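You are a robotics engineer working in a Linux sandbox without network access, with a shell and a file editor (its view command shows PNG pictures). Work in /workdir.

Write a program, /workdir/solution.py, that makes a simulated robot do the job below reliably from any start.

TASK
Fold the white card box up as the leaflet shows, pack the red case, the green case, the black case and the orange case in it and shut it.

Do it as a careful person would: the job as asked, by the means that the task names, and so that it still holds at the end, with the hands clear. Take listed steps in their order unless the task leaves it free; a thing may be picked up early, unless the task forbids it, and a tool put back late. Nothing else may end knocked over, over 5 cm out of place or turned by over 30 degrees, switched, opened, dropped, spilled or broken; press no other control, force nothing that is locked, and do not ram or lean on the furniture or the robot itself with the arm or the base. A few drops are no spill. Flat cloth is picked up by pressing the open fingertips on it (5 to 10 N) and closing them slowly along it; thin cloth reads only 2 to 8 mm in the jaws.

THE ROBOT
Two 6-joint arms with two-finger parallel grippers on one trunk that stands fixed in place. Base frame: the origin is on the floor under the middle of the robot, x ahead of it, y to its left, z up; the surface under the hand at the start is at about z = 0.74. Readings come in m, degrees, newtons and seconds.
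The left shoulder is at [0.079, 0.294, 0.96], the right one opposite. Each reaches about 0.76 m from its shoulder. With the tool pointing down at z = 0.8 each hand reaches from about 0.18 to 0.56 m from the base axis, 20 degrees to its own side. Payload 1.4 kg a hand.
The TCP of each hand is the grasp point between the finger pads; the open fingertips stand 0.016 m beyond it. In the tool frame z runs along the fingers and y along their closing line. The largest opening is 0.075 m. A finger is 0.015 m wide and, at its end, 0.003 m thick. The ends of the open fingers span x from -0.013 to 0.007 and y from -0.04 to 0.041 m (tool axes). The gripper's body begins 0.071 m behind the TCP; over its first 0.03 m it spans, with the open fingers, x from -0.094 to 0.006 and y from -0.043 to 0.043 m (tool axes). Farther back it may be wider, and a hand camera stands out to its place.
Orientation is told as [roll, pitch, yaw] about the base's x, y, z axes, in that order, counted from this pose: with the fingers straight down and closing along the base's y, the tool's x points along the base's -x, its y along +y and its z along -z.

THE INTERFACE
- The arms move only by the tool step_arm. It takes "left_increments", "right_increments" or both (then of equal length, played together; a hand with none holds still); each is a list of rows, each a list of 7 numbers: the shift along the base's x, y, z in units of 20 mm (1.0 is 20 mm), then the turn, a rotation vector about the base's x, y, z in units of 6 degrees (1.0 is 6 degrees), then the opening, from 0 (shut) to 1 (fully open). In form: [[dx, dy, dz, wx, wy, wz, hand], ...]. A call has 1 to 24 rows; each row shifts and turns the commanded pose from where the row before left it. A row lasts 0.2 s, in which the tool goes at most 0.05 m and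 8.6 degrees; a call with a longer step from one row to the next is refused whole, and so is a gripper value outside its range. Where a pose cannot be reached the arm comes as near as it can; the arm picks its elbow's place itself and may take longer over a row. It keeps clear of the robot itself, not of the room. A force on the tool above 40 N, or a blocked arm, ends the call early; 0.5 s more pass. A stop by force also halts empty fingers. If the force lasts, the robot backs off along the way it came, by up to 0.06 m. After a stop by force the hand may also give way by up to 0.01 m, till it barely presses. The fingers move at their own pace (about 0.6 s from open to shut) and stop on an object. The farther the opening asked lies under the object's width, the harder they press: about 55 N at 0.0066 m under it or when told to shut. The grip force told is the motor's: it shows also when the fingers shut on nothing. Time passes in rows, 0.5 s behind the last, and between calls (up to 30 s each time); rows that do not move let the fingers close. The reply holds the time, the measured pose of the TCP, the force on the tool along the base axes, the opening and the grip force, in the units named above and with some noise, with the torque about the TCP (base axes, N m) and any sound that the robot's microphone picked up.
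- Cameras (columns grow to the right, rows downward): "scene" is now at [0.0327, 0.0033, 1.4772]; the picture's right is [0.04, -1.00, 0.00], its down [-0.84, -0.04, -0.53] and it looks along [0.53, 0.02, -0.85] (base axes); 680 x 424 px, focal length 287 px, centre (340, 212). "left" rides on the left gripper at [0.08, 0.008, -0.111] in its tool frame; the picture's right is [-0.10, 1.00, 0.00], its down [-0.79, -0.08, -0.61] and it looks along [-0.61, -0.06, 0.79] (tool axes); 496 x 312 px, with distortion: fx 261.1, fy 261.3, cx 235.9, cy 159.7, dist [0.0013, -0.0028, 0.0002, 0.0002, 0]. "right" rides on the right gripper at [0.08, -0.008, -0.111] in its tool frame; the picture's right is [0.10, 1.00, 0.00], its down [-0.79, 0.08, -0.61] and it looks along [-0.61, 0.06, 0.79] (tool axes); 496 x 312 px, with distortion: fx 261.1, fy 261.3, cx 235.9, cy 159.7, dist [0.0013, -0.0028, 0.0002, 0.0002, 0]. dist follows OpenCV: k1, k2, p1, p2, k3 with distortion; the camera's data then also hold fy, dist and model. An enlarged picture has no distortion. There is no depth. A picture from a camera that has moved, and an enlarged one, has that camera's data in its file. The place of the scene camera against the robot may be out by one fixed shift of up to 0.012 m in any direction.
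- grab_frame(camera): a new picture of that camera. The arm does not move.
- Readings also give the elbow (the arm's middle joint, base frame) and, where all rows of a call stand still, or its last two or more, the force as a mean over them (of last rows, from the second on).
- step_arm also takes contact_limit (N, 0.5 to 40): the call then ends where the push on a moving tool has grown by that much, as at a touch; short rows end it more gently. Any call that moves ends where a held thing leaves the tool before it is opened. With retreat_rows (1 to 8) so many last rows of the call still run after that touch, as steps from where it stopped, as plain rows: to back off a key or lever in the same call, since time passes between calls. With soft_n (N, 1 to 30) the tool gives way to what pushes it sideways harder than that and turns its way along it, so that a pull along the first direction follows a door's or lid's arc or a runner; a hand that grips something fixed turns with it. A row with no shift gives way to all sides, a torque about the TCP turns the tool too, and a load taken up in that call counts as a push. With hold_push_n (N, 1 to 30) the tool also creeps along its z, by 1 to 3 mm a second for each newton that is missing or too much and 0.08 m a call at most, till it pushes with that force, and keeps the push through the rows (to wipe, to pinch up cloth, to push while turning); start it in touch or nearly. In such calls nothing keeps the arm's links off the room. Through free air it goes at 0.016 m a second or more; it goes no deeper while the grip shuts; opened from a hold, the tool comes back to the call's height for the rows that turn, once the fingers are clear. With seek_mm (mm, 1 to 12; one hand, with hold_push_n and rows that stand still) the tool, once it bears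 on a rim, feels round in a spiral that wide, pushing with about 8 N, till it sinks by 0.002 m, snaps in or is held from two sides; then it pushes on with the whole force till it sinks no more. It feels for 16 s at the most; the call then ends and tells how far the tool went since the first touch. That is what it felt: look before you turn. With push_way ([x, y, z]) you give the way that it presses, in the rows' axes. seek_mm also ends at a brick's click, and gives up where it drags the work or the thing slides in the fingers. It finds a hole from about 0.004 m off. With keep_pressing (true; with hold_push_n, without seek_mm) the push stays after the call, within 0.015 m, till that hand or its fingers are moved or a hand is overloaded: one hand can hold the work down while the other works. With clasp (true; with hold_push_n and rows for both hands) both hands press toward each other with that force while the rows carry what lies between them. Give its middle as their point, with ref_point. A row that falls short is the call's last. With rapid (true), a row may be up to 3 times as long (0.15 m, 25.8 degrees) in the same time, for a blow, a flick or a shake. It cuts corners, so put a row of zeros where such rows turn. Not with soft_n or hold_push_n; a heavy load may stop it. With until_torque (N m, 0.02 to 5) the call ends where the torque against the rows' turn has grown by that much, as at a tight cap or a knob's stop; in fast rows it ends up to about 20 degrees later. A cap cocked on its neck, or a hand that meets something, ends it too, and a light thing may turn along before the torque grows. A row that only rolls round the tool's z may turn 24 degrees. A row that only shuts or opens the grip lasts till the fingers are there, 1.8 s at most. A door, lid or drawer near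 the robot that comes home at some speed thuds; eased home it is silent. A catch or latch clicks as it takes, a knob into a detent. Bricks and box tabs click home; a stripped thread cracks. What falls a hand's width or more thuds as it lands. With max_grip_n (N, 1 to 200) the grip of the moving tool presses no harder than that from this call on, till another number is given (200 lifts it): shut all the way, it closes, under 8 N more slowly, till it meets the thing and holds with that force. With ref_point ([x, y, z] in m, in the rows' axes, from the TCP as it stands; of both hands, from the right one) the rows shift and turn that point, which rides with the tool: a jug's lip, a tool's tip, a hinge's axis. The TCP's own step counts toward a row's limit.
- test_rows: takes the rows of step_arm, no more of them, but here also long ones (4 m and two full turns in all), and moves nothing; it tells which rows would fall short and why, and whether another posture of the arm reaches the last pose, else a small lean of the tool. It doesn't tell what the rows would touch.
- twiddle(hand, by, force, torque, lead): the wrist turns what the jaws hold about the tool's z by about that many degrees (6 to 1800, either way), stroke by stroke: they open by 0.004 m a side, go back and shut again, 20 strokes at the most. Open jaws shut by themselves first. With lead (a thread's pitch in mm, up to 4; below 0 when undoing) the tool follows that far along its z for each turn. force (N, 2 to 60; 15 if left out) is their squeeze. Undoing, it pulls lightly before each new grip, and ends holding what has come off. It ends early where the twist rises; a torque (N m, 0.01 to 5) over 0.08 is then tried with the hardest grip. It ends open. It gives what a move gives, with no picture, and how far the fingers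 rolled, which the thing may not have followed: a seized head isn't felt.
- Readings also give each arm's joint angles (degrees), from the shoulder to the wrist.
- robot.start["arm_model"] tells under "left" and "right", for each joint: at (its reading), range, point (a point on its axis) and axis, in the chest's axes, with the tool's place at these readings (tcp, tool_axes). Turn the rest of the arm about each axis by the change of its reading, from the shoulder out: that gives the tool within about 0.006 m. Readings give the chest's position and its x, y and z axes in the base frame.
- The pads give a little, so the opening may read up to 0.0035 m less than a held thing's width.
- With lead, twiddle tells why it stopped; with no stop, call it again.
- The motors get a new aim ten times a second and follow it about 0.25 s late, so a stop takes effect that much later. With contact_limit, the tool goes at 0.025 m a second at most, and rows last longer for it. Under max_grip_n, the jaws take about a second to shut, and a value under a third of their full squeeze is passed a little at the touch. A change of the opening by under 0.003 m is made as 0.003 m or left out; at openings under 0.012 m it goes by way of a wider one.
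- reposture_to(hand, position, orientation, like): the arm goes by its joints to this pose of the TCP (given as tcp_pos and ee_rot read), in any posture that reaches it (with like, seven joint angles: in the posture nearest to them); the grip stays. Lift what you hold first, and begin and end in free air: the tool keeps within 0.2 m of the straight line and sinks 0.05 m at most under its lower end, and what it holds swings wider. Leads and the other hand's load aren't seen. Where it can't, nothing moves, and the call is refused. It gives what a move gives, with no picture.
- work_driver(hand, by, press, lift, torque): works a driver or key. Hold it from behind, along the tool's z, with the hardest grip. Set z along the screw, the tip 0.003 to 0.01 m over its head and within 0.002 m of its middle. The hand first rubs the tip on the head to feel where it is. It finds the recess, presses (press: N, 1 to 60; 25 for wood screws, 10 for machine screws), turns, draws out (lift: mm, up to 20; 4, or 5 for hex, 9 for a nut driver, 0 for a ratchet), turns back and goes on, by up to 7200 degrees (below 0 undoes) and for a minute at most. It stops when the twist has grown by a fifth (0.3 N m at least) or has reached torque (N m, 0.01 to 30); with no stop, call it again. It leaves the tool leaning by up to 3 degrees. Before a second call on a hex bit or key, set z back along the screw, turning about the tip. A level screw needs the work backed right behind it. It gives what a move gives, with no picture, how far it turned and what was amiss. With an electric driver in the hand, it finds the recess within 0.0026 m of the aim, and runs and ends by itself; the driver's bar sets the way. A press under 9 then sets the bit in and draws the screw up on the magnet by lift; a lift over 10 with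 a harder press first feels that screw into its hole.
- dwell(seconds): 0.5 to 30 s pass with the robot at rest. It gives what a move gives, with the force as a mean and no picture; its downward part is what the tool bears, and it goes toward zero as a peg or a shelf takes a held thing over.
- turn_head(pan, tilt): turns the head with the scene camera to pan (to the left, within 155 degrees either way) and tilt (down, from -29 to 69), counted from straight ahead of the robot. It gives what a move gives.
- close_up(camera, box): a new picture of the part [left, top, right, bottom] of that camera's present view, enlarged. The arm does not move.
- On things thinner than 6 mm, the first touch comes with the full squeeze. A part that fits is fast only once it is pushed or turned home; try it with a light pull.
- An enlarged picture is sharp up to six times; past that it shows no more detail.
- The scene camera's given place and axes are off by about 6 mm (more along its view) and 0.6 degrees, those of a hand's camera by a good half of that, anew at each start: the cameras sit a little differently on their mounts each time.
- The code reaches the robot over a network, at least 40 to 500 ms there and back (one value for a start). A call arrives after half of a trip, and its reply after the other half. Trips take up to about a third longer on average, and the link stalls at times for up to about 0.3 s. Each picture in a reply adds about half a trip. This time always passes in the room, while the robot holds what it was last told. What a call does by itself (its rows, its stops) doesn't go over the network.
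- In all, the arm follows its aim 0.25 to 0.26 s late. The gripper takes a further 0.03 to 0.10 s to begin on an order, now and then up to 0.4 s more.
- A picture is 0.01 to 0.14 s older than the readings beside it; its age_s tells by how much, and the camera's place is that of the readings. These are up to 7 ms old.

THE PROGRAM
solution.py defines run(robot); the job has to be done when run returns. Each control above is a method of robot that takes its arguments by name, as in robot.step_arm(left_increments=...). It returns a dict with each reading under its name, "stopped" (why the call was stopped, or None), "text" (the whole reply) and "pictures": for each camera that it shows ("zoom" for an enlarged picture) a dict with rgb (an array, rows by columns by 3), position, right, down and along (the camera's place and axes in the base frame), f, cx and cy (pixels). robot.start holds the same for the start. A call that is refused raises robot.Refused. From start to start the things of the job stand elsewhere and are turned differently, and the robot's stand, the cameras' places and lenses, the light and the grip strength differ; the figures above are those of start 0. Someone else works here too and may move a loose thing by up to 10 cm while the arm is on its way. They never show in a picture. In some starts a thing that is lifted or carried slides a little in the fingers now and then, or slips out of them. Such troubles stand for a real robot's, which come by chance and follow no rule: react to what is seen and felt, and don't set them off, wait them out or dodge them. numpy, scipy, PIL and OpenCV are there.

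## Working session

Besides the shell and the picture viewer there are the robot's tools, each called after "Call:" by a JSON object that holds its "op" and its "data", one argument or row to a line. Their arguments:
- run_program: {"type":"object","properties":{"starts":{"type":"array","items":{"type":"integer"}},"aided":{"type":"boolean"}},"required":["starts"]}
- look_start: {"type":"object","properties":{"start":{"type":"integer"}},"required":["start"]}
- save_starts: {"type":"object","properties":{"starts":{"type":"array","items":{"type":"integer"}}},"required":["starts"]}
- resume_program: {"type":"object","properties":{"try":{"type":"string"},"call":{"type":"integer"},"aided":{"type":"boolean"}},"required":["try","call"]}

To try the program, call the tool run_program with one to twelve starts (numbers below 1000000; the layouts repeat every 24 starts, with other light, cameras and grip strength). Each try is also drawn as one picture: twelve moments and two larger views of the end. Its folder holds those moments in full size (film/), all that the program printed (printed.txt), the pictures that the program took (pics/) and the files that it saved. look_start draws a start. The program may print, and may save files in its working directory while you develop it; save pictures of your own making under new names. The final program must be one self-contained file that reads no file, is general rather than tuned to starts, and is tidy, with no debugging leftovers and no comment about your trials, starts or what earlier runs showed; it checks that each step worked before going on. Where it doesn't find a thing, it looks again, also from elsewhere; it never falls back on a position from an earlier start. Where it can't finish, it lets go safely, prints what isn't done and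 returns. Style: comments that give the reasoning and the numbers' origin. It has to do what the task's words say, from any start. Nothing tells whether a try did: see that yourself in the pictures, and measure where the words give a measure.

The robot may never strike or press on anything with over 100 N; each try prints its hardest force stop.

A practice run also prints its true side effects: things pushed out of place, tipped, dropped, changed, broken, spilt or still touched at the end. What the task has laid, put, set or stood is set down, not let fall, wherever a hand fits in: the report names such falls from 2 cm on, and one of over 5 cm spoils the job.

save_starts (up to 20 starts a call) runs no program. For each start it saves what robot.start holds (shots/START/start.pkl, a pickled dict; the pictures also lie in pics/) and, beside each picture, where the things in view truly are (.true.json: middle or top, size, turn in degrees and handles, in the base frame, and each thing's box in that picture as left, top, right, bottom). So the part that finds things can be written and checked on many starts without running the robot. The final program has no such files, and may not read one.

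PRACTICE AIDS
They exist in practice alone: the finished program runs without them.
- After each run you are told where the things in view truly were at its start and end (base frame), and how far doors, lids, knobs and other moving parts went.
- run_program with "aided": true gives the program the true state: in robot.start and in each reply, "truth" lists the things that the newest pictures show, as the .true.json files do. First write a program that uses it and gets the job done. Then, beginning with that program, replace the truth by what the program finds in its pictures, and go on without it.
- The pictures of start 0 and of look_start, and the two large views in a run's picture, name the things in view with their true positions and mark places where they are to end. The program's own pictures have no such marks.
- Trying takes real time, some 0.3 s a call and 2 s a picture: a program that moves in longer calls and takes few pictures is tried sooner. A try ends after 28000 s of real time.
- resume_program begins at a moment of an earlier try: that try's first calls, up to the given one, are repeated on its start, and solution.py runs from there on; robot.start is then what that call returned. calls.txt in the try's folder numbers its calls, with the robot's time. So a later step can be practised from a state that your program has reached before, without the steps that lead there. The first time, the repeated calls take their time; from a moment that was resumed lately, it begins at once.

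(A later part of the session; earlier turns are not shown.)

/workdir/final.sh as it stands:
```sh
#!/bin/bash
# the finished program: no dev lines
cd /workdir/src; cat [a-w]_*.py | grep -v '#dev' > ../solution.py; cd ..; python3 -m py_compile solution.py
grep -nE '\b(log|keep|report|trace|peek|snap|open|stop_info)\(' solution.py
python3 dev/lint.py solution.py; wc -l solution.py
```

View /workdir/runs/134_start18/film.png

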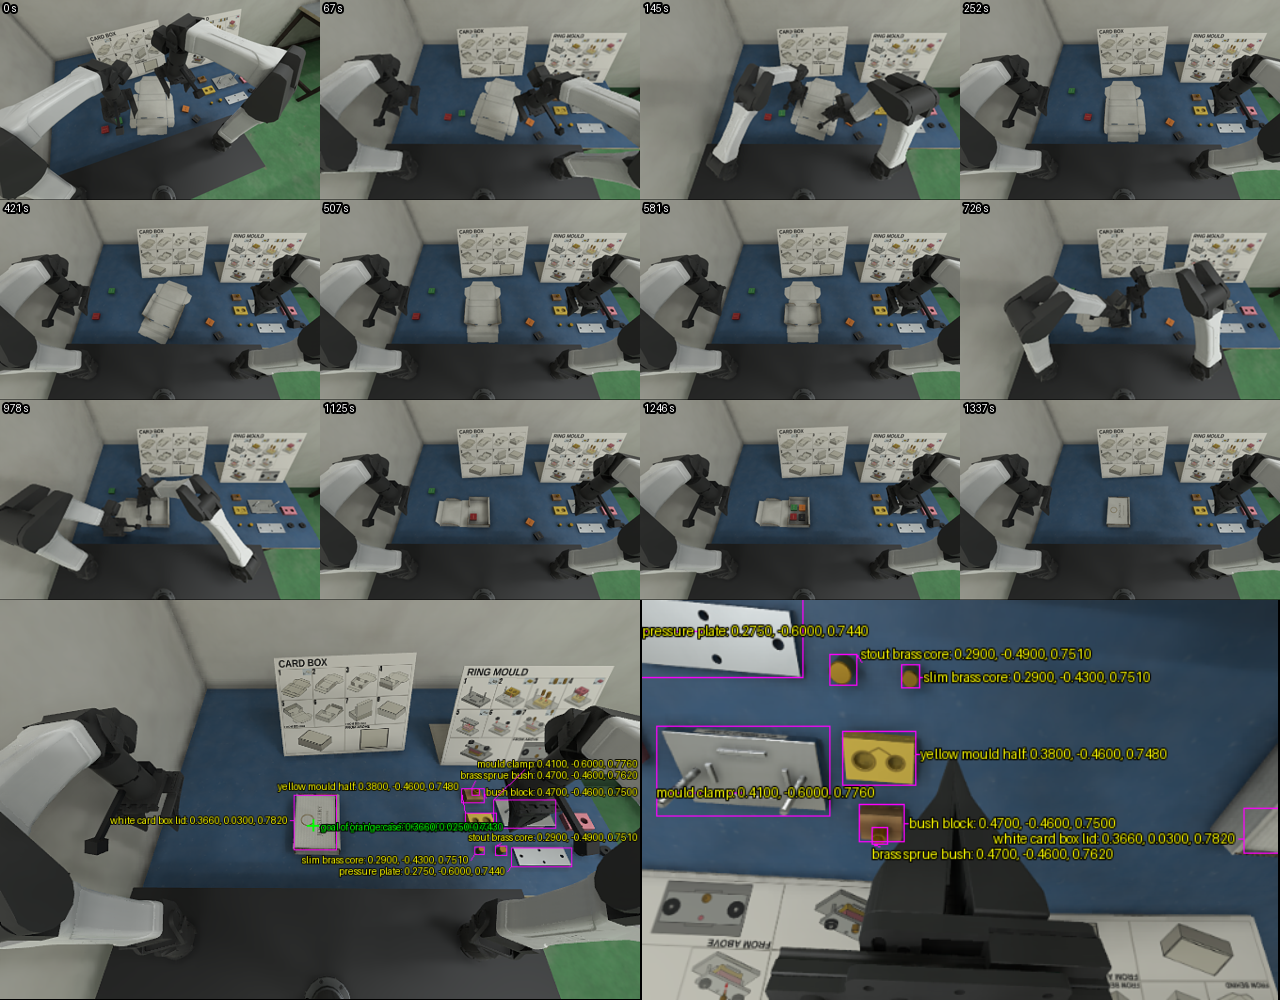

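```bash
cd /workdir && cp -r src src_ctx17 && ./final.sh; tail -40 solution.py; grep -nE '#dev|\blog\(|truth|pickle|Tap' solution.py
```

```text
unused globals ['facets']
unused attributes []
unknown self attributes ['CELL', 'REACH', 'RISE', 'SPAN', 'TILT']
long lines 0
2507 solution.py
                moves.append((Way([*arm.pose()[0][:2], TABLE + 0.008]), {"contact_limit": 6}))
            for way, options in moves + [(Way(gap=GAP * (arm.gap > CARD / 3)), {"rest": 2})]:
                with suppress(Trouble):
                    self.move({hand: way}, step=0.006, **options)
            with suppress(Trouble):
                self.move({hand: arm.goal.moved(-0.02 * arm.goal.R[:, 2] + [0, 0, 0.01])}, step=0.006)

    def work(self):
        """Step by step, till all is done. The 16 steps and the moves between them come to about 25 actions."""
        troubles = 0
        for _ in range(90):
            try:
                if not self.calibrated:
                    self.calibrate()
                self.survey()
                steps = self.undone()
                if not steps:
                    return
                if self.tries[steps[0]] >= 8:
                    break
                self.advance(steps[0])
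            except Trouble as trouble:
                troubles += 1
                if troubles > 15:
                    raise
                print("Trying again:", trouble)
                self.recover()
        raise Trouble("more tries bring no progress")


def run(robot):
    job = Job(robot)
    try:
        job.work()
        print("The box is folded, packed and shut.")
    except (Trouble, robot.Refused) as trouble:
        print(f"Giving up: {trouble}. Not done: {', '.join(job.undone())}.")
        job.recover()
        with suppress(Trouble):
            job.park()
```

Call:
{"op": "run_program", "data": {
  "starts": [1000,1001,1002,1003,1004,1005,1006,1007,1008,1009,1010,1011]
}}

```text
start 1000: the program ran to its end; ended at 1208 s after 759 calls; force stops 0; side effects: none; picture: runs/135_start1000/film.png
truly, at the start (base frame, m): white card box middle [0.389, 0.11, 0.741], turned 110.0 degrees; red case middle [0.367, 0.404, 0.749], turned -110.0 degrees; white card box inside top [0.387, 0.11, 0.743], turned 110.0 degrees; green case middle [0.282, 0.306, 0.749], turned 27.0 degrees; black case middle [0.59, -0.021, 0.749], turned -29.0 degrees; orange case middle [0.568, -0.151, 0.749], turned -79.0 degrees; pressure plate middle [0.325, -0.4, 0.744], turned -90.0 degrees; stout brass core middle [0.34, -0.29, 0.751], turned -90.0 degrees; thumb nut middle [0.34, -0.515, 0.747], turned -90.0 degrees; white card box right front ear middle [0.432, 0.241, 0.741], turned to -0.0 degrees (shut 90.0, open 0.0); white card box right side middle [0.352, 0.212, 0.741], turned to 0.0 degrees (shut 90.0, open 0.0); mould clamp middle [0.46, -0.4, 0.776], turned -90.0 degrees; slim brass core middle [0.34, -0.23, 0.751], turned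 -90.0 degrees; white card box right back ear middle [0.274, 0.183, 0.741], turned to 0.0 degrees (shut 90.0, open 0.0); thumb nut middle [0.34, -0.58, 0.747], turned -90.0 degrees; yellow mould half middle [0.43, -0.26, 0.748], turned -90.0 degrees
truly, at the end (base frame, m): white card box middle [0.381, 0.025, 0.741], turned 0.0 degrees; red case middle [0.349, 0.052, 0.752], turned 174.0 degrees; white card box inside top [0.381, 0.026, 0.743], turned 0.0 degrees; green case middle [0.408, 0.053, 0.752], turned 0.0 degrees; black case middle [0.355, 0.008, 0.752], turned 180.0 degrees; orange case middle [0.408, 0.008, 0.752], turned -90.0 degrees; pressure plate middle [0.325, -0.4, 0.744], turned -90.0 degrees; stout brass core middle [0.34, -0.29, 0.751], turned -90.0 degrees; thumb nut middle [0.34, -0.515, 0.747], turned -90.0 degrees; slim brass core middle [0.34, -0.23, 0.751], turned -90.0 degrees; mould clamp middle [0.46, -0.4, 0.776], turned -90.0 degrees; thumb nut middle [0.34, -0.58, 0.747], turned -90.0 degrees; yellow mould half middle [0.43, -0.26, 0.748], turned -90.0 degrees; pink mould half middle [0.43, -0.545, 0.748], turned -90.0 degrees; brass sprue bush middle [0.52, -0.26, 0.762], turned -90.0 degrees; bush block middle [0.52, -0.26, 0.75], turned -90.0 degrees
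truly, parts that move: white card box right front ear turns from 90 (shut) to 0 (open) degrees: -0 at the start, -0.2 to 152.4 on the way, 89.5 at the end; white card box right side turns from 90 (shut) to 0 (open) degrees: 0 at the start, 0 to 134.2 on the way, 89.6 at the end; white card box right back ear turns from 90 (shut) to 0 (open) degrees: 0 at the start, -0.1 to 172 on the way, 89.4 at the end; white card box back wall turns from 90 (shut) to 0 (open) degrees: -0 at the start, -0.6 to 90.6 on the way, 87.3 at the end; white card box lid turns from 90 (shut) to 0 (open) degrees: -0 at the start, -0 to 96 on the way, 96 at the end; white card box right lid wing turns from 90 (shut) to 0 (open) degrees: 0 at the start, 0 to 172 on the way, 93.2 at the end; white card box left back ear turns from 90 (shut) to 0 (open) degrees: 0 at the start, -0.7 to 172 on the way, 89.4 at the end; white card box front wall turns from 90 (shut) to 0 (open) degrees: -0 at the start, -0 to 90.7 on the way, 89.4 at the end
The box is folded, packed and shut.

start 1001: the program ran to its end; ended at 1100 s after 711 calls; force stops 0; side effects: none; picture: runs/135_start1001/film.png
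truly, at the start (base frame, m): white card box middle [0.457, 0.076, 0.741], turned -58.0 degrees; red case middle [0.27, 0.185, 0.749], turned -99.0 degrees; white card box inside top [0.458, 0.077, 0.743], turned -58.0 degrees; green case middle [0.485, 0.337, 0.749], turned 163.0 degrees; black case middle [0.487, -0.145, 0.749], turned -7.0 degrees; orange case middle [0.387, -0.192, 0.749], turned 51.0 degrees; white card box inner wall middle [0.345, 0.005, 0.741], turned to 0.0 degrees (shut 90.0, open 0.0); white card box wall top middle [0.365, 0.018, 0.741], turned to -0.0 degrees (shut 90.0, open 0.0); white card box right front ear middle [0.442, -0.061, 0.741], turned to -0.0 degrees (shut 90.0, open 0.0); white card box front wall middle [0.386, 0.031, 0.741], turned to -0.0 degrees (shut 90.0, open 0.0); white card box left side middle [0.399, 0.167, 0.741], turned to 0.0 degrees (shut 90.0, open 0.0); white card box left front ear middle [0.327, 0.121, 0.741], turned to -0.0 degrees (shut 90.0, open 0.0); white card box left back ear middle [0.469, 0.211, 0.741], turned to 0.0 degrees (shut 90.0, open 0.0); slim brass core middle [0.34, -0.28, 0.751], turned -90.0 degrees; white card box right side middle [0.515, -0.016, 0.741], turned to 0.0 degrees (shut 90.0, open 0.0); white card box left lid wing middle [0.543, 0.246, 0.741], turned to 0.0 degrees (shut 90.0, open 0.0)
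truly, at the end (base frame, m): white card box middle [0.377, 0.017, 0.741], turned -1.0 degrees; red case middle [0.348, 0.047, 0.752], turned -90.0 degrees; white card box inside top [0.377, 0.019, 0.743], turned -1.0 degrees; green case middle [0.408, 0.048, 0.752], turned 180.0 degrees; stout brass core middle [0.34, -0.34, 0.751], turned -90.0 degrees; pressure plate middle [0.325, -0.45, 0.744], turned -90.0 degrees; slim brass core middle [0.34, -0.28, 0.751], turned -90.0 degrees; thumb nut middle [0.34, -0.565, 0.747], turned -90.0 degrees; yellow mould half middle [0.43, -0.31, 0.748], turned -90.0 degrees; mould clamp middle [0.46, -0.45, 0.776], turned -90.0 degrees; thumb nut middle [0.34, -0.63, 0.747], turned -90.0 degrees; brass sprue bush middle [0.52, -0.31, 0.762], turned -90.0 degrees; pink mould half middle [0.43, -0.595, 0.748], turned -90.0 degrees; bush block middle [0.52, -0.31, 0.75], turned -90.0 degrees; white card box left back ear middle [0.316, 0.077, 0.763], turned to 89.3 degrees (shut 90.0, open 0.0); white card box back wall middle [0.378, 0.08, 0.763], turned to 87.3 degrees (shut 90.0, open 0.0)
truly, parts that move: white card box inner wall turns from 90 (shut) to 0 (open) degrees: 0 at the start, 0 to 109.2 on the way, 85.4 at the end; white card box wall top turns from 90 (shut) to 0 (open) degrees: -0 at the start, -0.1 to 97.9 on the way, 93.8 at the end; white card box right front ear turns from 90 (shut) to 0 (open) degrees: -0 at the start, -0 to 144.1 on the way, 89.5 at the end; white card box front wall turns from 90 (shut) to 0 (open) degrees: -0 at the start, -0 to 90.6 on the way, 89.3 at the end; white card box left side turns from 90 (shut) to 0 (open) degrees: 0 at the start, 0 to 133.8 on the way, 89.7 at the end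; white card box left front ear turns from 90 (shut) to 0 (open) degrees: -0 at the start, -0.1 to 146.4 on the way, 89.5 at the end; white card box left back ear turns from 90 (shut) to 0 (open) degrees: 0 at the start, 0 to 172 on the way, 89.3 at the end; white card box right side turns from 90 (shut) to 0 (open) degrees: 0 at the start, 0 to 133.3 on the way, 89.7 at the end
The box is folded, packed and shut.

start 1002: the program ran to its end; ended at 1257 s after 805 calls; force stops 0; side effects: none; picture: runs/135_start1002/film.png
truly, at the start (base frame, m): white card box middle [0.374, -0.08, 0.741], turned -108.0 degrees; red case middle [0.336, 0.202, 0.749], turned -96.0 degrees; white card box inside top [0.376, -0.08, 0.743], turned -108.0 degrees; green case middle [0.36, 0.122, 0.749], turned 2.0 degrees; black case middle [0.23, -0.299, 0.749], turned 26.0 degrees; orange case middle [0.306, -0.266, 0.749], turned 144.0 degrees; white card box left front ear middle [0.325, 0.049, 0.741], turned to -0.0 degrees (shut 90.0, open 0.0); white card box inner wall middle [0.248, -0.04, 0.741], turned to 0.0 degrees (shut 90.0, open 0.0); white card box wall top middle [0.271, -0.047, 0.741], turned to -0.0 degrees (shut 90.0, open 0.0); white card box front wall middle [0.295, -0.055, 0.741], turned to -0.0 degrees (shut 90.0, open 0.0); white card box left side middle [0.407, 0.023, 0.741], turned to 0.0 degrees (shut 90.0, open 0.0); white card box right side middle [0.342, -0.183, 0.741], turned to 0.0 degrees (shut 90.0, open 0.0); white card box right front ear middle [0.26, -0.157, 0.741], turned to -0.0 degrees (shut 90.0, open 0.0); white card box right back ear middle [0.42, -0.208, 0.741], turned to 0.0 degrees (shut 90.0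, open 0.0); white card box left back ear middle [0.485, -0.002, 0.741], turned to 0.0 degrees (shut 90.0, open 0.0); white card box back wall middle [0.454, -0.105, 0.741], turned to -0.0 degrees (shut 90.0, open 0.0)
truly, at the end (base frame, m): white card box middle [0.36, 0.02, 0.741], turned -12.0 degrees; red case middle [0.338, 0.053, 0.752], turned 167.0 degrees; white card box inside top [0.361, 0.022, 0.743], turned -12.0 degrees; green case middle [0.397, 0.04, 0.752], turned -13.0 degrees; slim brass core middle [0.29, -0.43, 0.751], turned -90.0 degrees; stout brass core middle [0.29, -0.49, 0.751], turned -90.0 degrees; yellow mould half middle [0.38, -0.46, 0.748], turned -90.0 degrees; brass sprue bush middle [0.47, -0.46, 0.762], turned -90.0 degrees; pressure plate middle [0.275, -0.6, 0.744], turned -90.0 degrees; bush block middle [0.47, -0.46, 0.75], turned -90.0 degrees; mould clamp middle [0.41, -0.6, 0.776], turned -90.0 degrees; white card box left back ear middle [0.312, 0.091, 0.763], turned to 89.4 degrees (shut 90.0, open 0.0); white card box back wall middle [0.373, 0.082, 0.763], turned to 87.3 degrees (shut 90.0, open 0.0); white card box left lid wing middle [0.282, 0.043, 0.765], turned to 90.7 degrees (shut 90.0, open 0.0); white card box left side middle [0.276, 0.038, 0.763], turned to 89.8 degrees (shut 90.0, open 0.0); white card box lid middle [0.362, 0.027, 0.781], turned to 96.0 degrees (shut 90.0, open 0.0)
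truly, parts that move: white card box left front ear turns from 90 (shut) to 0 (open) degrees: -0 at the start, -0.5 to 142.7 on the way, 89.5 at the end; white card box inner wall turns from 90 (shut) to 0 (open) degrees: 0 at the start, 0 to 108.6 on the way, 85.3 at the end; white card box wall top turns from 90 (shut) to 0 (open) degrees: -0 at the start, -0 to 97.8 on the way, 93.8 at the end; white card box front wall turns from 90 (shut) to 0 (open) degrees: -0 at the start, -0 to 92.8 on the way, 89.3 at the end; white card box left side turns from 90 (shut) to 0 (open) degrees: 0 at the start, 0 to 134.4 on the way, 89.8 at the end; white card box right side turns from 90 (shut) to 0 (open) degrees: 0 at the start, 0 to 134.3 on the way, 89.7 at the end; white card box right front ear turns from 90 (shut) to 0 (open) degrees: -0 at the start, -0.4 to 148.3 on the way, 89.5 at the end; white card box right back ear turns from 90 (shut) to 0 (open) degrees: 0 at the start, -0.4 to 172 on the way, 89.4 at the end
Trying again: the green case has been moved
The box is folded, packed and shut.

start 1003: the program ran to its end; ended at 1176 s after 732 calls; force stops 0; side effects: none; picture: runs/135_start1003/film.png
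truly, at the start (base frame, m): white card box middle [0.342, 0.026, 0.741], turned -105.0 degrees; red case middle [0.613, 0.087, 0.749], turned -145.0 degrees; white card box inside top [0.343, 0.025, 0.743], turned -105.0 degrees; green case middle [0.497, 0.241, 0.749], turned -89.0 degrees; black case middle [0.346, -0.249, 0.749], turned -176.0 degrees; orange case middle [0.452, -0.273, 0.749], turned 42.0 degrees; white card box left front ear middle [0.287, 0.152, 0.741], turned to -0.0 degrees (shut 90.0, open 0.0); white card box left side middle [0.369, 0.13, 0.741], turned to 0.0 degrees (shut 90.0, open 0.0); white card box front wall middle [0.261, 0.047, 0.741], turned to -0.0 degrees (shut 90.0, open 0.0); white card box right back ear middle [0.394, -0.1, 0.741], turned to 0.0 degrees (shut 90.0, open 0.0); white card box wall top middle [0.237, 0.053, 0.741], turned to -0.0 degrees (shut 90.0, open 0.0); white card box right side middle [0.314, -0.079, 0.741], turned to 0.0 degrees (shut 90.0, open 0.0); white card box inner wall middle [0.214, 0.06, 0.741], turned to 0.0 degrees (shut 90.0, open 0.0); white card box left back ear middle [0.449, 0.109, 0.741], turned to 0.0 degrees (shut 90.0, open 0.0); white card box right lid wing middle [0.475, -0.111, 0.741], turned to 0.0 degrees (shut 90.0, open 0.0); white card box back wall middle [0.422, 0.004, 0.741], turned to -0.0 degrees (shut 90.0, open 0.0)
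truly, at the end (base frame, m): white card box middle [0.365, 0.022, 0.741], turned 0.0 degrees; red case middle [0.395, 0.05, 0.752], turned 180.0 degrees; white card box inside top [0.365, 0.024, 0.743], turned 0.0 degrees; green case middle [0.335, 0.05, 0.752], turned -91.0 degrees; stout brass core middle [0.29, -0.39, 0.751], turned -90.0 degrees; slim brass core middle [0.29, -0.33, 0.751], turned -90.0 degrees; pressure plate middle [0.275, -0.5, 0.744], turned -90.0 degrees; yellow mould half middle [0.38, -0.36, 0.748], turned -90.0 degrees; mould clamp middle [0.41, -0.5, 0.776], turned -90.0 degrees; brass sprue bush middle [0.47, -0.36, 0.762], turned -90.0 degrees; bush block middle [0.47, -0.36, 0.75], turned -90.0 degrees; thumb nut middle [0.29, -0.615, 0.747], turned -90.0 degrees; pink mould half middle [0.38, -0.645, 0.748], turned -90.0 degrees; thumb nut middle [0.29, -0.68, 0.747], turned -90.0 degrees; white card box left back ear middle [0.303, 0.081, 0.763], turned to 89.3 degrees (shut 90.0, open 0.0); white card box back wall middle [0.365, 0.085, 0.763], turned to 87.3 degrees (shut 90.0, open 0.0)
truly, parts that move: white card box left front ear turns from 90 (shut) to 0 (open) degrees: -0 at the start, -0 to 139.6 on the way, 89.5 at the end; white card box left side turns from 90 (shut) to 0 (open) degrees: 0 at the start, 0 to 134 on the way, 89.7 at the end; white card box front wall turns from 90 (shut) to 0 (open) degrees: -0 at the start, -0 to 91 on the way, 89.3 at the end; white card box right back ear turns from 90 (shut) to 0 (open) degrees: 0 at the start, 0 to 172 on the way, 89.3 at the end; white card box wall top turns from 90 (shut) to 0 (open) degrees: -0 at the start, -0 to 93.9 on the way, 93.9 at the end; white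 card box right side turns from 90 (shut) to 0 (open) degrees: 0 at the start, 0 to 133.1 on the way, 89.7 at the end; white card box inner wall turns from 90 (shut) to 0 (open) degrees: 0 at the start, 0 to 108.7 on the way, 85.3 at the end; white card box left back ear turns from 90 (shut) to 0 (open) degrees: 0 at the start, 0 to 172 on the way, 89.3 at the end
The box is folded, packed and shut.

start 1004: the program ran to its end; ended at 1350 s after 859 calls; force stops 0; side effects: none; picture: runs/135_start1004/film.png
truly, at the start (base frame, m): white card box middle [0.489, -0.075, 0.741], turned -57.0 degrees; red case middle [0.431, 0.104, 0.749], turned -176.0 degrees; white card box inside top [0.49, -0.074, 0.743], turned -57.0 degrees; green case middle [0.655, 0.164, 0.749], turned -156.0 degrees; black case middle [0.599, -0.304, 0.749], turned -43.0 degrees; orange case middle [0.531, -0.351, 0.749], turned -73.0 degrees; white card box left front ear middle [0.358, -0.032, 0.741], turned to -0.0 degrees (shut 90.0, open 0.0); white card box left side middle [0.429, 0.015, 0.741], turned to 0.0 degrees (shut 90.0, open 0.0); white card box left back ear middle [0.498, 0.06, 0.741], turned to 0.0 degrees (shut 90.0, open 0.0); white card box front wall middle [0.419, -0.121, 0.741], turned to -0.0 degrees (shut 90.0, open 0.0); white card box wall top middle [0.398, -0.135, 0.741], turned to -0.0 degrees (shut 90.0, open 0.0); white card box inner wall middle [0.378, -0.148, 0.741], turned to 0.0 degrees (shut 90.0, open 0.0); stout brass core middle [0.44, -0.49, 0.751], turned -90.0 degrees; slim brass core middle [0.44, -0.43, 0.751], turned -90.0 degrees; white card box left lid wing middle [0.572, 0.096, 0.741], turned to 0.0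 degrees (shut 90.0, open 0.0); pressure plate middle [0.425, -0.6, 0.744], turned -90.0 degrees
truly, at the end (base frame, m): white card box middle [0.419, -0.01, 0.741], turned 0.0 degrees; red case middle [0.388, 0.017, 0.752], turned -180.0 degrees; white card box inside top [0.419, -0.009, 0.743], turned 0.0 degrees; green case middle [0.447, 0.018, 0.752], turned -179.0 degrees; black case middle [0.448, -0.031, 0.752], turned 0.0 degrees; orange case middle [0.387, -0.032, 0.752], turned -90.0 degrees; slim brass core middle [0.44, -0.43, 0.751], turned -90.0 degrees; stout brass core middle [0.44, -0.49, 0.751], turned -90.0 degrees; pressure plate middle [0.425, -0.6, 0.744], turned -90.0 degrees; yellow mould half middle [0.53, -0.46, 0.748], turned -90.0 degrees; white card box left back ear middle [0.357, 0.048, 0.763], turned to 89.4 degrees (shut 90.0, open 0.0); white card box left front ear middle [0.359, -0.069, 0.763], turned to 89.5 degrees (shut 90.0, open 0.0); white card box back wall middle [0.419, 0.052, 0.763], turned to 87.3 degrees (shut 90.0, open 0.0); white card box wall top middle [0.419, -0.069, 0.784], turned to 93.9 degrees (shut 90.0, open 0.0); brass sprue bush middle [0.62, -0.46, 0.762], turned -90.0 degrees; white card box front wall middle [0.419, -0.072, 0.763], turned to 89.3 degrees (shut 90.0, open 0.0)
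truly, parts that move: white card box left front ear turns from 90 (shut) to 0 (open) degrees: -0 at the start, -0.2 to 136.7 on the way, 89.5 at the end; white card box left side turns from 90 (shut) to 0 (open) degrees: 0 at the start, 0 to 133.5 on the way, 89.7 at the end; white card box left back ear turns from 90 (shut) to 0 (open) degrees: 0 at the start, -0.1 to 172 on the way, 89.4 at the end; white card box front wall turns from 90 (shut) to 0 (open) degrees: -0 at the start, -0 to 90.6 on the way, 89.3 at the end; white card box wall top turns from 90 (shut) to 0 (open) degrees: -0 at the start, -0 to 97.7 on the way, 93.9 at the end; white card box inner wall turns from 90 (shut) to 0 (open) degrees: 0 at the start, -0.5 to 109 on the way, 85.2 at the end; white card box left lid wing turns from 90 (shut) to 0 (open) degrees: 0 at the start, 0 to 172 on the way, 91.5 at the end; white card box right front ear turns from 90 (shut) to 0 (open) degrees: -0 at the start, -0 to 139.6 on the way, 89.5 at the end
Trying again: the box has been moved
Trying again: the finger slipped off the left wing
The box is folded, packed and shut.

start 1005: the program ran to its end; ended at 1210 s after 731 calls; force stops 0; side effects: none; picture: runs/135_start1005/film.png
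truly, at the start (base frame, m): white card box middle [0.415, -0.115, 0.741], turned -85.0 degrees; red case middle [0.277, 0.073, 0.749], turned -95.0 degrees; white card box inside top [0.417, -0.115, 0.743], turned -85.0 degrees; green case middle [0.509, 0.113, 0.749], turned -14.0 degrees; black case middle [0.323, -0.315, 0.749], turned 107.0 degrees; orange case middle [0.471, -0.316, 0.749], turned -154.0 degrees; white card box left front ear middle [0.32, -0.015, 0.741], turned to -0.0 degrees (shut 90.0, open 0.0); white card box left side middle [0.405, -0.007, 0.741], turned to 0.0 degrees (shut 90.0, open 0.0); white card box inner wall middle [0.283, -0.127, 0.741], turned to 0.0 degrees (shut 90.0, open 0.0); white card box wall top middle [0.307, -0.125, 0.741], turned to -0.0 degrees (shut 90.0, open 0.0); white card box front wall middle [0.332, -0.122, 0.741], turned to -0.0 degrees (shut 90.0, open 0.0); white card box right front ear middle [0.34, -0.23, 0.741], turned to -0.0 degrees (shut 90.0, open 0.0); slim brass core middle [0.34, -0.43, 0.751], turned -90.0 degrees; white card box left back ear middle [0.488, 0.0, 0.741], turned to 0.0 degrees (shut 90.0, open 0.0); white card box right side middle [0.425, -0.223, 0.741], turned to 0.0 degrees (shut 90.0, open 0.0); white card box back wall middle [0.498, -0.107, 0.741], turned to -0.0 degrees (shut 90.0, open 0.0)
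truly, at the end (base frame, m): white card box middle [0.374, 0.017, 0.741], turned 11.0 degrees; red case middle [0.4, 0.049, 0.752], turned -79.0 degrees; white card box inside top [0.374, 0.019, 0.743], turned 11.0 degrees; green case middle [0.339, 0.038, 0.752], turned -167.0 degrees; slim brass core middle [0.34, -0.43, 0.751], turned -90.0 degrees; stout brass core middle [0.34, -0.49, 0.751], turned -90.0 degrees; yellow mould half middle [0.43, -0.46, 0.748], turned -90.0 degrees; pressure plate middle [0.325, -0.6, 0.744], turned -90.0 degrees; brass sprue bush middle [0.52, -0.46, 0.762], turned -90.0 degrees; bush block middle [0.52, -0.46, 0.75], turned -90.0 degrees; mould clamp middle [0.46, -0.6, 0.776], turned -90.0 degrees; white card box back wall middle [0.362, 0.078, 0.763], turned to 87.3 degrees (shut 90.0, open 0.0); white card box left back ear middle [0.302, 0.062, 0.763], turned to 89.3 degrees (shut 90.0, open 0.0); white card box right back ear middle [0.424, 0.087, 0.763], turned to 89.3 degrees (shut 90.0, open 0.0); thumb nut middle [0.34, -0.715, 0.747], turned -90.0 degrees; white card box lid middle [0.373, 0.024, 0.782], turned to 95.7 degrees (shut 90.0, open 0.0)
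truly, parts that move: white card box left front ear turns from 90 (shut) to 0 (open) degrees: -0 at the start, -0.1 to 136.5 on the way, 89.5 at the end; white card box left side turns from 90 (shut) to 0 (open) degrees: 0 at the start, 0 to 132.8 on the way, 89.7 at the end; white card box inner wall turns from 90 (shut) to 0 (open) degrees: 0 at the start, 0 to 109.1 on the way, 85.5 at the end; white card box wall top turns from 90 (shut) to 0 (open) degrees: -0 at the start, -0 to 97.2 on the way, 93.5 at the end; white card box front wall turns from 90 (shut) to 0 (open) degrees: -0 at the start, -0 to 90.8 on the way, 89.3 at the end; white card box right front ear turns from 90 (shut) to 0 (open) degrees: -0 at the start, -0 to 140 on the way, 89.5 at the end; white card box left back ear turns from 90 (shut) to 0 (open) degrees: 0 at the start, -0.1 to 172 on the way, 89.3 at the end; white card box right side turns from 90 (shut) to 0 (open) degrees: 0 at the start, 0 to 134 on the way, 89.7 at the end
The box is folded, packed and shut.

start 1006: the program ran to its end; ended at 1418 s after 856 calls; force stops 0; side effects: none; picture: runs/135_start1006/film.png
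truly, at the start (base frame, m): white card box middle [0.407, 0.13, 0.741], turned -96.0 degrees; red case middle [0.44, 0.378, 0.749], turned 170.0 degrees; white card box inside top [0.409, 0.13, 0.743], turned -96.0 degrees; green case middle [0.275, 0.281, 0.749], turned -52.0 degrees; black case middle [0.334, -0.126, 0.749], turned -47.0 degrees; orange case middle [0.652, -0.092, 0.749], turned -27.0 degrees; white card box right front ear middle [0.311, 0.031, 0.741], turned to -0.0 degrees (shut 90.0, open 0.0); white card box right side middle [0.396, 0.022, 0.741], turned to 0.0 degrees (shut 90.0, open 0.0); white card box left front ear middle [0.333, 0.246, 0.741], turned to -0.0 degrees (shut 90.0, open 0.0); white card box wall top middle [0.299, 0.14, 0.741], turned to -0.0 degrees (shut 90.0, open 0.0); white card box inner wall middle [0.275, 0.143, 0.741], turned to 0.0 degrees (shut 90.0, open 0.0); white card box front wall middle [0.324, 0.138, 0.741], turned to -0.0 degrees (shut 90.0, open 0.0); white card box left side middle [0.418, 0.237, 0.741], turned to 0.0 degrees (shut 90.0, open 0.0); white card box right back ear middle [0.479, 0.014, 0.741], turned to 0.0 degrees (shut 90.0, open 0.0); slim brass core middle [0.34, -0.23, 0.751], turned -90.0 degrees; white card box left back ear middle [0.5, 0.229, 0.741], turned to 0.0 degrees (shut 90.0, open 0.0)
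truly, at the end (base frame, m): white card box middle [0.378, 0.018, 0.741], turned -1.0 degrees; red case middle [0.411, 0.046, 0.752], turned 179.0 degrees; white card box inside top [0.378, 0.02, 0.743], turned -1.0 degrees; green case middle [0.351, 0.047, 0.752], turned -91.0 degrees; orange case middle [0.41, -0.002, 0.752], turned -91.0 degrees; pressure plate middle [0.325, -0.4, 0.744], turned -90.0 degrees; stout brass core middle [0.34, -0.29, 0.751], turned -90.0 degrees; thumb nut middle [0.34, -0.515, 0.747], turned -90.0 degrees; slim brass core middle [0.34, -0.23, 0.751], turned -90.0 degrees; mould clamp middle [0.46, -0.4, 0.776], turned -90.0 degrees; thumb nut middle [0.34, -0.58, 0.747], turned -90.0 degrees; yellow mould half middle [0.43, -0.26, 0.748], turned -90.0 degrees; pink mould half middle [0.43, -0.545, 0.748], turned -90.0 degrees; brass sprue bush middle [0.52, -0.26, 0.762], turned -90.0 degrees; bush block middle [0.52, -0.26, 0.75], turned -90.0 degrees; white card box left back ear middle [0.317, 0.078, 0.763], turned to 89.3 degrees (shut 90.0, open 0.0)
truly, parts that move: white card box right front ear turns from 90 (shut) to 0 (open) degrees: -0 at the start, -0.6 to 145.4 on the way, 89.5 at the end; white card box right side turns from 90 (shut) to 0 (open) degrees: 0 at the start, 0 to 134.5 on the way, 89.7 at the end; white card box left front ear turns from 90 (shut) to 0 (open) degrees: -0 at the start, -0 to 145.7 on the way, 89.5 at the end; white card box wall top turns from 90 (shut) to 0 (open) degrees: -0 at the start, -0 to 97.8 on the way, 93.6 at the end; white card box inner wall turns from 90 (shut) to 0 (open) degrees: 0 at the start, 0 to 109.1 on the way, 85.4 at the end; white card box front wall turns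 from 90 (shut) to 0 (open) degrees: -0 at the start, -0 to 90.8 on the way, 89.3 at the end; white card box left side turns from 90 (shut) to 0 (open) degrees: 0 at the start, 0 to 133.5 on the way, 89.6 at the end; white card box right back ear turns from 90 (shut) to 0 (open) degrees: 0 at the start, -0.6 to 172 on the way, 89.3 at the end
The box is folded, packed and shut.

start 1007: the program ran to its end; ended at 1956 s after 979 calls; force stops 0; side effects: none; picture: runs/135_start1007/film.png
truly, at the start (base frame, m): white card box middle [0.459, 0.054, 0.741], turned -66.0 degrees; red case middle [0.325, 0.235, 0.749], turned 25.0 degrees; white card box inside top [0.461, 0.055, 0.743], turned -66.0 degrees; green case middle [0.41, 0.276, 0.749], turned 50.0 degrees; black case middle [0.325, -0.134, 0.749], turned -124.0 degrees; orange case middle [0.648, -0.16, 0.749], turned -38.0 degrees; white card box left front ear middle [0.337, 0.118, 0.741], turned to -0.0 degrees (shut 90.0, open 0.0); pressure plate middle [0.325, -0.45, 0.744], turned -90.0 degrees; stout brass core middle [0.34, -0.34, 0.751], turned -90.0 degrees; white card box left side middle [0.415, 0.153, 0.741], turned to 0.0 degrees (shut 90.0, open 0.0); thumb nut middle [0.34, -0.565, 0.747], turned -90.0 degrees; white card box wall top middle [0.36, 0.01, 0.741], turned to -0.0 degrees (shut 90.0, open 0.0); white card box front wall middle [0.383, 0.02, 0.741], turned to -0.0 degrees (shut 90.0, open 0.0); white card box inner wall middle [0.338, 0.0, 0.741], turned to 0.0 degrees (shut 90.0, open 0.0); slim brass core middle [0.34, -0.28, 0.751], turned -90.0 degrees; mould clamp middle [0.46, -0.45, 0.776], turned -90.0 degrees
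truly, at the end (base frame, m): white card box middle [0.374, 0.018, 0.742], turned 8.0 degrees; red case middle [0.325, 0.389, 0.749], turned 44.0 degrees; white card box inside top [0.373, 0.02, 0.743], turned 8.0 degrees; green case middle [0.416, 0.391, 0.749], turned 45.0 degrees; black case middle [0.313, -0.224, 0.749], turned -136.0 degrees; orange case middle [0.648, -0.16, 0.749], turned -38.0 degrees; pressure plate middle [0.325, -0.45, 0.744], turned -90.0 degrees; stout brass core middle [0.34, -0.34, 0.751], turned -90.0 degrees; slim brass core middle [0.34, -0.28, 0.751], turned -90.0 degrees; white card box lid flap middle [0.339, 0.251, 0.742], turned to 0.4 degrees (shut 90.0, open 0.0); thumb nut middle [0.34, -0.565, 0.747], turned -90.0 degrees; yellow mould half middle [0.43, -0.31, 0.748], turned -90.0 degrees; mould clamp middle [0.46, -0.45, 0.776], turned -90.0 degrees; thumb nut middle [0.34, -0.63, 0.747], turned -90.0 degrees; white card box left lid wing middle [0.253, 0.166, 0.742], turned to 1.3 degrees (shut 90.0, open 0.0); white card box lid middle [0.35, 0.178, 0.742], turned to -0.0 degrees (shut 90.0, open 0.0)
truly, parts that move: white card box left front ear turns from 90 (shut) to 0 (open) degrees: -0 at the start, -0 to 145.1 on the way, 88.4 at the end; white card box left side turns from 90 (shut) to 0 (open) degrees: 0 at the start, 0 to 129.6 on the way, 78.6 at the end; white card box wall top turns from 90 (shut) to 0 (open) degrees: -0 at the start, -1.8 to 71.9 on the way, 34.1 at the end; white card box front wall turns from 90 (shut) to 0 (open) degrees: -0 at the start, -0 to 97.7 on the way, 58.5 at the end; white card box inner wall turns from 90 (shut) to 0 (open) degrees: 0 at the start, 0 to 134 on the way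, 71.5 at the end; white card box left back ear turns from 90 (shut) to 0 (open) degrees: 0 at the start, 0 to 172 on the way, 88.7 at the end; white card box back wall turns from 90 (shut) to 0 (open) degrees: -0 at the start, -1.9 to 3.8 on the way, 0 at the end; white card box right side turns from 90 (shut) to 0 (open) degrees: 0 at the start, 0 to 129.6 on the way, 78.6 at the end
Trying again: the inner wall doesn't go down
Trying again: the inner wall doesn't go down
Trying again: the inner wall doesn't go down
Trying again: the inner wall doesn't go down
Trying again: the inner wall doesn't go down
Giving up: more tries bring no progress. Not done: front wall, right wing, left wing, flap, red, green, black, orange, lid.

start 1008: the program ran to its end; ended at 1153 s after 729 calls; force stops 0; side effects: none; picture: runs/135_start1008/film.png
truly, at the start (base frame, m): white card box middle [0.471, 0.06, 0.741], turned 78.0 degrees; red case middle [0.391, 0.29, 0.749], turned 112.0 degrees; white card box inside top [0.469, 0.061, 0.743], turned 78.0 degrees; green case middle [0.471, 0.317, 0.749], turned -115.0 degrees; black case middle [0.466, -0.195, 0.749], turned -148.0 degrees; orange case middle [0.369, -0.135, 0.749], turned -36.0 degrees; pressure plate middle [0.325, -0.45, 0.744], turned -90.0 degrees; white card box right lid wing middle [0.33, 0.189, 0.741], turned to 0.0 degrees (shut 90.0, open 0.0); thumb nut middle [0.34, -0.565, 0.747], turned -90.0 degrees; white card box right back ear middle [0.411, 0.183, 0.741], turned to 0.0 degrees (shut 90.0, open 0.0); mould clamp middle [0.46, -0.45, 0.776], turned -90.0 degrees; pink mould half middle [0.43, -0.595, 0.748], turned -90.0 degrees; stout brass core middle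 [0.34, -0.34, 0.751], turned -90.0 degrees; thumb nut middle [0.34, -0.63, 0.747], turned -90.0 degrees; white card box lid middle [0.313, 0.093, 0.741], turned to -0.0 degrees (shut 90.0, open 0.0); white card box right side middle [0.492, 0.166, 0.741], turned to 0.0 degrees (shut 90.0, open 0.0)
truly, at the end (base frame, m): white card box middle [0.375, 0.028, 0.741], turned 1.0 degrees; red case middle [0.405, 0.059, 0.752], turned 91.0 degrees; white card box inside top [0.375, 0.03, 0.743], turned 1.0 degrees; green case middle [0.344, 0.056, 0.752], turned -179.0 degrees; stout brass core middle [0.34, -0.34, 0.751], turned -90.0 degrees; pressure plate middle [0.325, -0.45, 0.744], turned -90.0 degrees; slim brass core middle [0.34, -0.28, 0.751], turned -90.0 degrees; thumb nut middle [0.34, -0.565, 0.747], turned -90.0 degrees; yellow mould half middle [0.43, -0.31, 0.748], turned -90.0 degrees; mould clamp middle [0.46, -0.45, 0.776], turned -90.0 degrees; thumb nut middle [0.34, -0.63, 0.747], turned -90.0 degrees; brass sprue bush middle [0.52, -0.31, 0.762], turned -90.0 degrees; pink mould half middle [0.43, -0.595, 0.748], turned -90.0 degrees; bush block middle [0.52, -0.31, 0.75], turned -90.0 degrees; white card box left back ear middle [0.312, 0.085, 0.763], turned to 89.4 degrees (shut 90.0, open 0.0); white card box back wall middle [0.374, 0.09, 0.763], turned to 87.3 degrees (shut 90.0, open 0.0)
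truly, parts that move: white card box right lid wing turns from 90 (shut) to 0 (open) degrees: 0 at the start, 0 to 172 on the way, 93 at the end; white card box right back ear turns from 90 (shut) to 0 (open) degrees: 0 at the start, -0.4 to 172 on the way, 89.3 at the end; white card box lid turns from 90 (shut) to 0 (open) degrees: -0 at the start, -0 to 96 on the way, 96 at the end; white card box right side turns from 90 (shut) to 0 (open) degrees: 0 at the start, 0 to 133.3 on the way, 89.7 at the end; white card box back wall turns from 90 (shut) to 0 (open) degrees: -0 at the start, -0.5 to 90.6 on the way, 87.3 at the end; white card box left back ear turns from 90 (shut) to 0 (open) degrees: 0 at the start, -1.1 to 172 on the way, 89.4 at the end; white card box lid flap turns from 90 (shut) to 0 (open) degrees: 0 at the start, 0 to 116.3 on the way, 83.5 at the end; white card box left lid wing turns from 90 (shut) to 0 (open) degrees: 0 at the start, 0 to 172 on the way, 90.7 at the end
Trying again: the green case has been moved
The box is folded, packed and shut.

start 1009: the program ran to its end; ended at 1302 s after 805 calls; force stops 0; side effects: none; picture: runs/135_start1009/film.png
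truly, at the start (base frame, m): white card box middle [0.43, 0.041, 0.741], turned -80.0 degrees; red case middle [0.338, 0.214, 0.749], turned 14.0 degrees; white card box inside top [0.432, 0.041, 0.743], turned -80.0 degrees; green case middle [0.409, 0.305, 0.749], turned -96.0 degrees; black case middle [0.335, -0.193, 0.749], turned -61.0 degrees; orange case middle [0.5, -0.164, 0.749], turned 130.0 degrees; white card box right front ear middle [0.366, -0.081, 0.741], turned to -0.0 degrees (shut 90.0, open 0.0); white card box inner wall middle [0.3, 0.017, 0.741], turned to 0.0 degrees (shut 90.0, open 0.0); white card box wall top middle [0.324, 0.021, 0.741], turned to -0.0 degrees (shut 90.0, open 0.0); white card box front wall middle [0.348, 0.026, 0.741], turned to -0.0 degrees (shut 90.0, open 0.0); white card box left front ear middle [0.327, 0.132, 0.741], turned to -0.0 degrees (shut 90.0, open 0.0); white card box right side middle [0.45, -0.066, 0.741], turned to 0.0 degrees (shut 90.0, open 0.0); white card box left side middle [0.411, 0.147, 0.741], turned to 0.0 degrees (shut 90.0, open 0.0); slim brass core middle [0.39, -0.28, 0.751], turned -90.0 degrees; white card box right back ear middle [0.531, -0.05, 0.741], turned to 0.0 degrees (shut 90.0, open 0.0); white card box left back ear middle [0.492, 0.162, 0.741], turned to 0.0 degrees (shut 90.0, open 0.0)
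truly, at the end (base frame, m): white card box middle [0.427, 0.025, 0.741], turned -1.0 degrees; red case middle [0.397, 0.054, 0.752], turned -2.0 degrees; white card box inside top [0.427, 0.027, 0.743], turned -1.0 degrees; green case middle [0.458, 0.053, 0.752], turned -90.0 degrees; pressure plate middle [0.375, -0.45, 0.744], turned -90.0 degrees; stout brass core middle [0.39, -0.34, 0.751], turned -90.0 degrees; slim brass core middle [0.39, -0.28, 0.751], turned -90.0 degrees; thumb nut middle [0.39, -0.565, 0.747], turned -90.0 degrees; yellow mould half middle [0.48, -0.31, 0.748], turned -90.0 degrees; mould clamp middle [0.51, -0.45, 0.776], turned -90.0 degrees; thumb nut middle [0.39, -0.63, 0.747], turned -90.0 degrees; pink mould half middle [0.48, -0.595, 0.748], turned -90.0 degrees; brass sprue bush middle [0.57, -0.31, 0.762], turned -90.0 degrees; bush block middle [0.57, -0.31, 0.75], turned -90.0 degrees; white card box left back ear middle [0.366, 0.084, 0.763], turned to 89.3 degrees (shut 90.0, open 0.0); white card box back wall middle [0.428, 0.087, 0.763], turned to 87.3 degrees (shut 90.0, open 0.0)
truly, parts that move: white card box right front ear turns from 90 (shut) to 0 (open) degrees: -0 at the start, -0 to 139.5 on the way, 89.5 at the end; white card box inner wall turns from 90 (shut) to 0 (open) degrees: 0 at the start, 0 to 108.7 on the way, 85.3 at the end; white card box wall top turns from 90 (shut) to 0 (open) degrees: -0 at the start, -0 to 97.9 on the way, 93.9 at the end; white card box front wall turns from 90 (shut) to 0 (open) degrees: -0 at the start, -0 to 90.8 on the way, 89.3 at the end; white card box left front ear turns from 90 (shut) to 0 (open) degrees: -0 at the start, -0 to 135.3 on the way, 89.5 at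 the end; white card box right side turns from 90 (shut) to 0 (open) degrees: 0 at the start, 0 to 128.5 on the way, 89.7 at the end; white card box left side turns from 90 (shut) to 0 (open) degrees: 0 at the start, 0 to 133.5 on the way, 89.7 at the end; white card box right back ear turns from 90 (shut) to 0 (open) degrees: 0 at the start, 0 to 172 on the way, 89.3 at the end
Trying again: the red case has been moved
The box is folded, packed and shut.

start 1010: the program ran to its end; ended at 1218 s after 743 calls; force stops 0; side effects: none; picture: runs/135_start1010/film.png
truly, at the start (base frame, m): white card box middle [0.483, -0.074, 0.741], turned 39.0 degrees; red case middle [0.587, 0.096, 0.749], turned -85.0 degrees; white card box inside top [0.482, -0.073, 0.743], turned 39.0 degrees; green case middle [0.735, 0.075, 0.749], turned 168.0 degrees; black case middle [0.44, -0.269, 0.749], turned 146.0 degrees; orange case middle [0.333, -0.302, 0.749], turned -1.0 degrees; white card box left side middle [0.399, -0.142, 0.741], turned to 0.0 degrees (shut 90.0, open 0.0); white card box left front ear middle [0.453, -0.208, 0.741], turned to -0.0 degrees (shut 90.0, open 0.0); white card box left back ear middle [0.347, -0.077, 0.741], turned to 0.0 degrees (shut 90.0, open 0.0); slim brass core middle [0.39, -0.38, 0.751], turned -90.0 degrees; white card box left lid wing middle [0.304, -0.008, 0.741], turned to 0.0 degrees (shut 90.0, open 0.0); white card box front wall middle [0.535, -0.139, 0.741], turned to -0.0 degrees (shut 90.0, open 0.0); white card box wall top middle [0.551, -0.158, 0.741], turned to -0.0 degrees (shut 90.0, open 0.0); white card box back wall middle [0.431, -0.009, 0.741], turned to -0.0 degrees (shut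 90.0, open 0.0); stout brass core middle [0.39, -0.44, 0.751], turned -90.0 degrees; white card box inner wall middle [0.566, -0.177, 0.741], turned to 0.0 degrees (shut 90.0, open 0.0)
truly, at the end (base frame, m): white card box middle [0.423, 0.017, 0.741], turned -1.0 degrees; red case middle [0.456, 0.044, 0.752], turned 178.0 degrees; white card box inside top [0.423, 0.019, 0.743], turned -1.0 degrees; green case middle [0.453, -0.004, 0.752], turned 89.0 degrees; black case middle [0.393, -0.006, 0.752], turned 179.0 degrees; slim brass core middle [0.39, -0.38, 0.751], turned -90.0 degrees; stout brass core middle [0.39, -0.44, 0.751], turned -90.0 degrees; pressure plate middle [0.375, -0.55, 0.744], turned -90.0 degrees; yellow mould half middle [0.48, -0.41, 0.748], turned -90.0 degrees; mould clamp middle [0.51, -0.55, 0.776], turned -90.0 degrees; brass sprue bush middle [0.57, -0.41, 0.762], turned -90.0 degrees; thumb nut middle [0.39, -0.665, 0.747], turned -90.0 degrees; bush block middle [0.57, -0.41, 0.75], turned -90.0 degrees; white card box back wall middle [0.424, 0.079, 0.763], turned to 87.3 degrees (shut 90.0, open 0.0); thumb nut middle [0.39, -0.73, 0.747], turned -90.0 degrees; pink mould half middle [0.48, -0.695, 0.748], turned -90.0 degrees
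truly, parts that move: white card box left side turns from 90 (shut) to 0 (open) degrees: 0 at the start, 0 to 123.5 on the way, 89.7 at the end; white card box left front ear turns from 90 (shut) to 0 (open) degrees: -0 at the start, -0 to 152.5 on the way, 89.5 at the end; white card box left back ear turns from 90 (shut) to 0 (open) degrees: 0 at the start, 0 to 172 on the way, 89.3 at the end; white card box left lid wing turns from 90 (shut) to 0 (open) degrees: 0 at the start, 0 to 172 on the way, 90 at the end; white card box front wall turns from 90 (shut) to 0 (open) degrees: -0 at the start, -0 to 90.6 on the way, 89.3 at the end; white card box wall top turns from 90 (shut) to 0 (open) degrees: -0 at the start, -0 to 97.5 on the way, 93.8 at the end; white card box back wall turns from 90 (shut) to 0 (open) degrees: -0 at the start, -0.8 to 90.6 on the way, 87.3 at the end; white card box inner wall turns from 90 (shut) to 0 (open) degrees: 0 at the start, 0 to 109.3 on the way, 85.4 at the end
The box is folded, packed and shut.

start 1011: the program ran to its end; ended at 1138 s after 727 calls; force stops 0; side effects: none; picture: runs/135_start1011/film.png
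truly, at the start (base frame, m): white card box middle [0.461, -0.013, 0.741], turned -110.0 degrees; red case middle [0.374, 0.185, 0.749], turned 82.0 degrees; white card box inside top [0.463, -0.014, 0.743], turned -110.0 degrees; green case middle [0.584, 0.141, 0.749], turned 146.0 degrees; black case middle [0.373, -0.266, 0.749], turned -115.0 degrees; orange case middle [0.32, -0.186, 0.749], turned 106.0 degrees; white card box inner wall middle [0.336, 0.032, 0.741], turned to 0.0 degrees (shut 90.0, open 0.0); white card box wall top middle [0.359, 0.024, 0.741], turned to -0.0 degrees (shut 90.0, open 0.0); white card box front wall middle [0.383, 0.015, 0.741], turned to -0.0 degrees (shut 90.0, open 0.0); white card box left front ear middle [0.417, 0.117, 0.741], turned to -0.0 degrees (shut 90.0, open 0.0); white card box right front ear middle [0.344, -0.086, 0.741], turned to -0.0 degrees (shut 90.0, open 0.0); white card box left side middle [0.498, 0.089, 0.741], turned to 0.0 degrees (shut 90.0, open 0.0); white card box right side middle [0.424, -0.115, 0.741], turned to 0.0 degrees (shut 90.0, open 0.0); white card box back wall middle [0.539, -0.041, 0.741], turned to -0.0 degrees (shut 90.0, open 0.0); white card box left back ear middle [0.575, 0.06, 0.741], turned to 0.0 degrees (shut 90.0, open 0.0); white card box right back ear middle [0.502, -0.143, 0.741], turned to 0.0 degrees (shut 90.0, open 0.0)
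truly, at the end (base frame, m): white card box middle [0.375, 0.021, 0.741], turned 1.0 degrees; red case middle [0.346, 0.05, 0.752], turned 90.0 degrees; white card box inside top [0.375, 0.023, 0.743], turned 1.0 degrees; green case middle [0.405, 0.049, 0.752], turned 91.0 degrees; slim brass core middle [0.34, -0.38, 0.751], turned -90.0 degrees; stout brass core middle [0.34, -0.44, 0.751], turned -90.0 degrees; yellow mould half middle [0.43, -0.41, 0.748], turned -90.0 degrees; pressure plate middle [0.325, -0.55, 0.744], turned -90.0 degrees; mould clamp middle [0.46, -0.55, 0.776], turned -90.0 degrees; bush block middle [0.52, -0.41, 0.75], turned -90.0 degrees; thumb nut middle [0.34, -0.665, 0.747], turned -90.0 degrees; white card box left back ear middle [0.312, 0.079, 0.763], turned to 89.4 degrees (shut 90.0, open 0.0); white card box back wall middle [0.374, 0.084, 0.763], turned to 87.3 degrees (shut 90.0, open 0.0); pink mould half middle [0.43, -0.695, 0.748], turned -90.0 degrees; thumb nut middle [0.34, -0.73, 0.747], turned -90.0 degrees; white card box right back ear middle [0.436, 0.081, 0.763], turned to 89.3 degrees (shut 90.0, open 0.0)
truly, parts that move: white card box inner wall turns from 90 (shut) to 0 (open) degrees: 0 at the start, 0 to 108.8 on the way, 85.3 at the end; white card box wall top turns from 90 (shut) to 0 (open) degrees: -0 at the start, -0 to 96.6 on the way, 93.9 at the end; white card box front wall turns from 90 (shut) to 0 (open) degrees: -0 at the start, -0.1 to 90.6 on the way, 89.3 at the end; white card box left front ear turns from 90 (shut) to 0 (open) degrees: -0 at the start, -0.3 to 144.5 on the way, 89.5 at the end; white card box right front ear turns from 90 (shut) to 0 (open) degrees: -0 at the start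, -0.9 to 145.4 on the way, 89.5 at the end; white card box left side turns from 90 (shut) to 0 (open) degrees: 0 at the start, 0 to 133.1 on the way, 89.7 at the end; white card box right side turns from 90 (shut) to 0 (open) degrees: 0 at the start, 0 to 134.6 on the way, 89.7 at the end; white card box back wall turns from 90 (shut) to 0 (open) degrees: -0 at the start, -0.4 to 90.6 on the way, 87.3 at the end
The box is folded, packed and shut.
```

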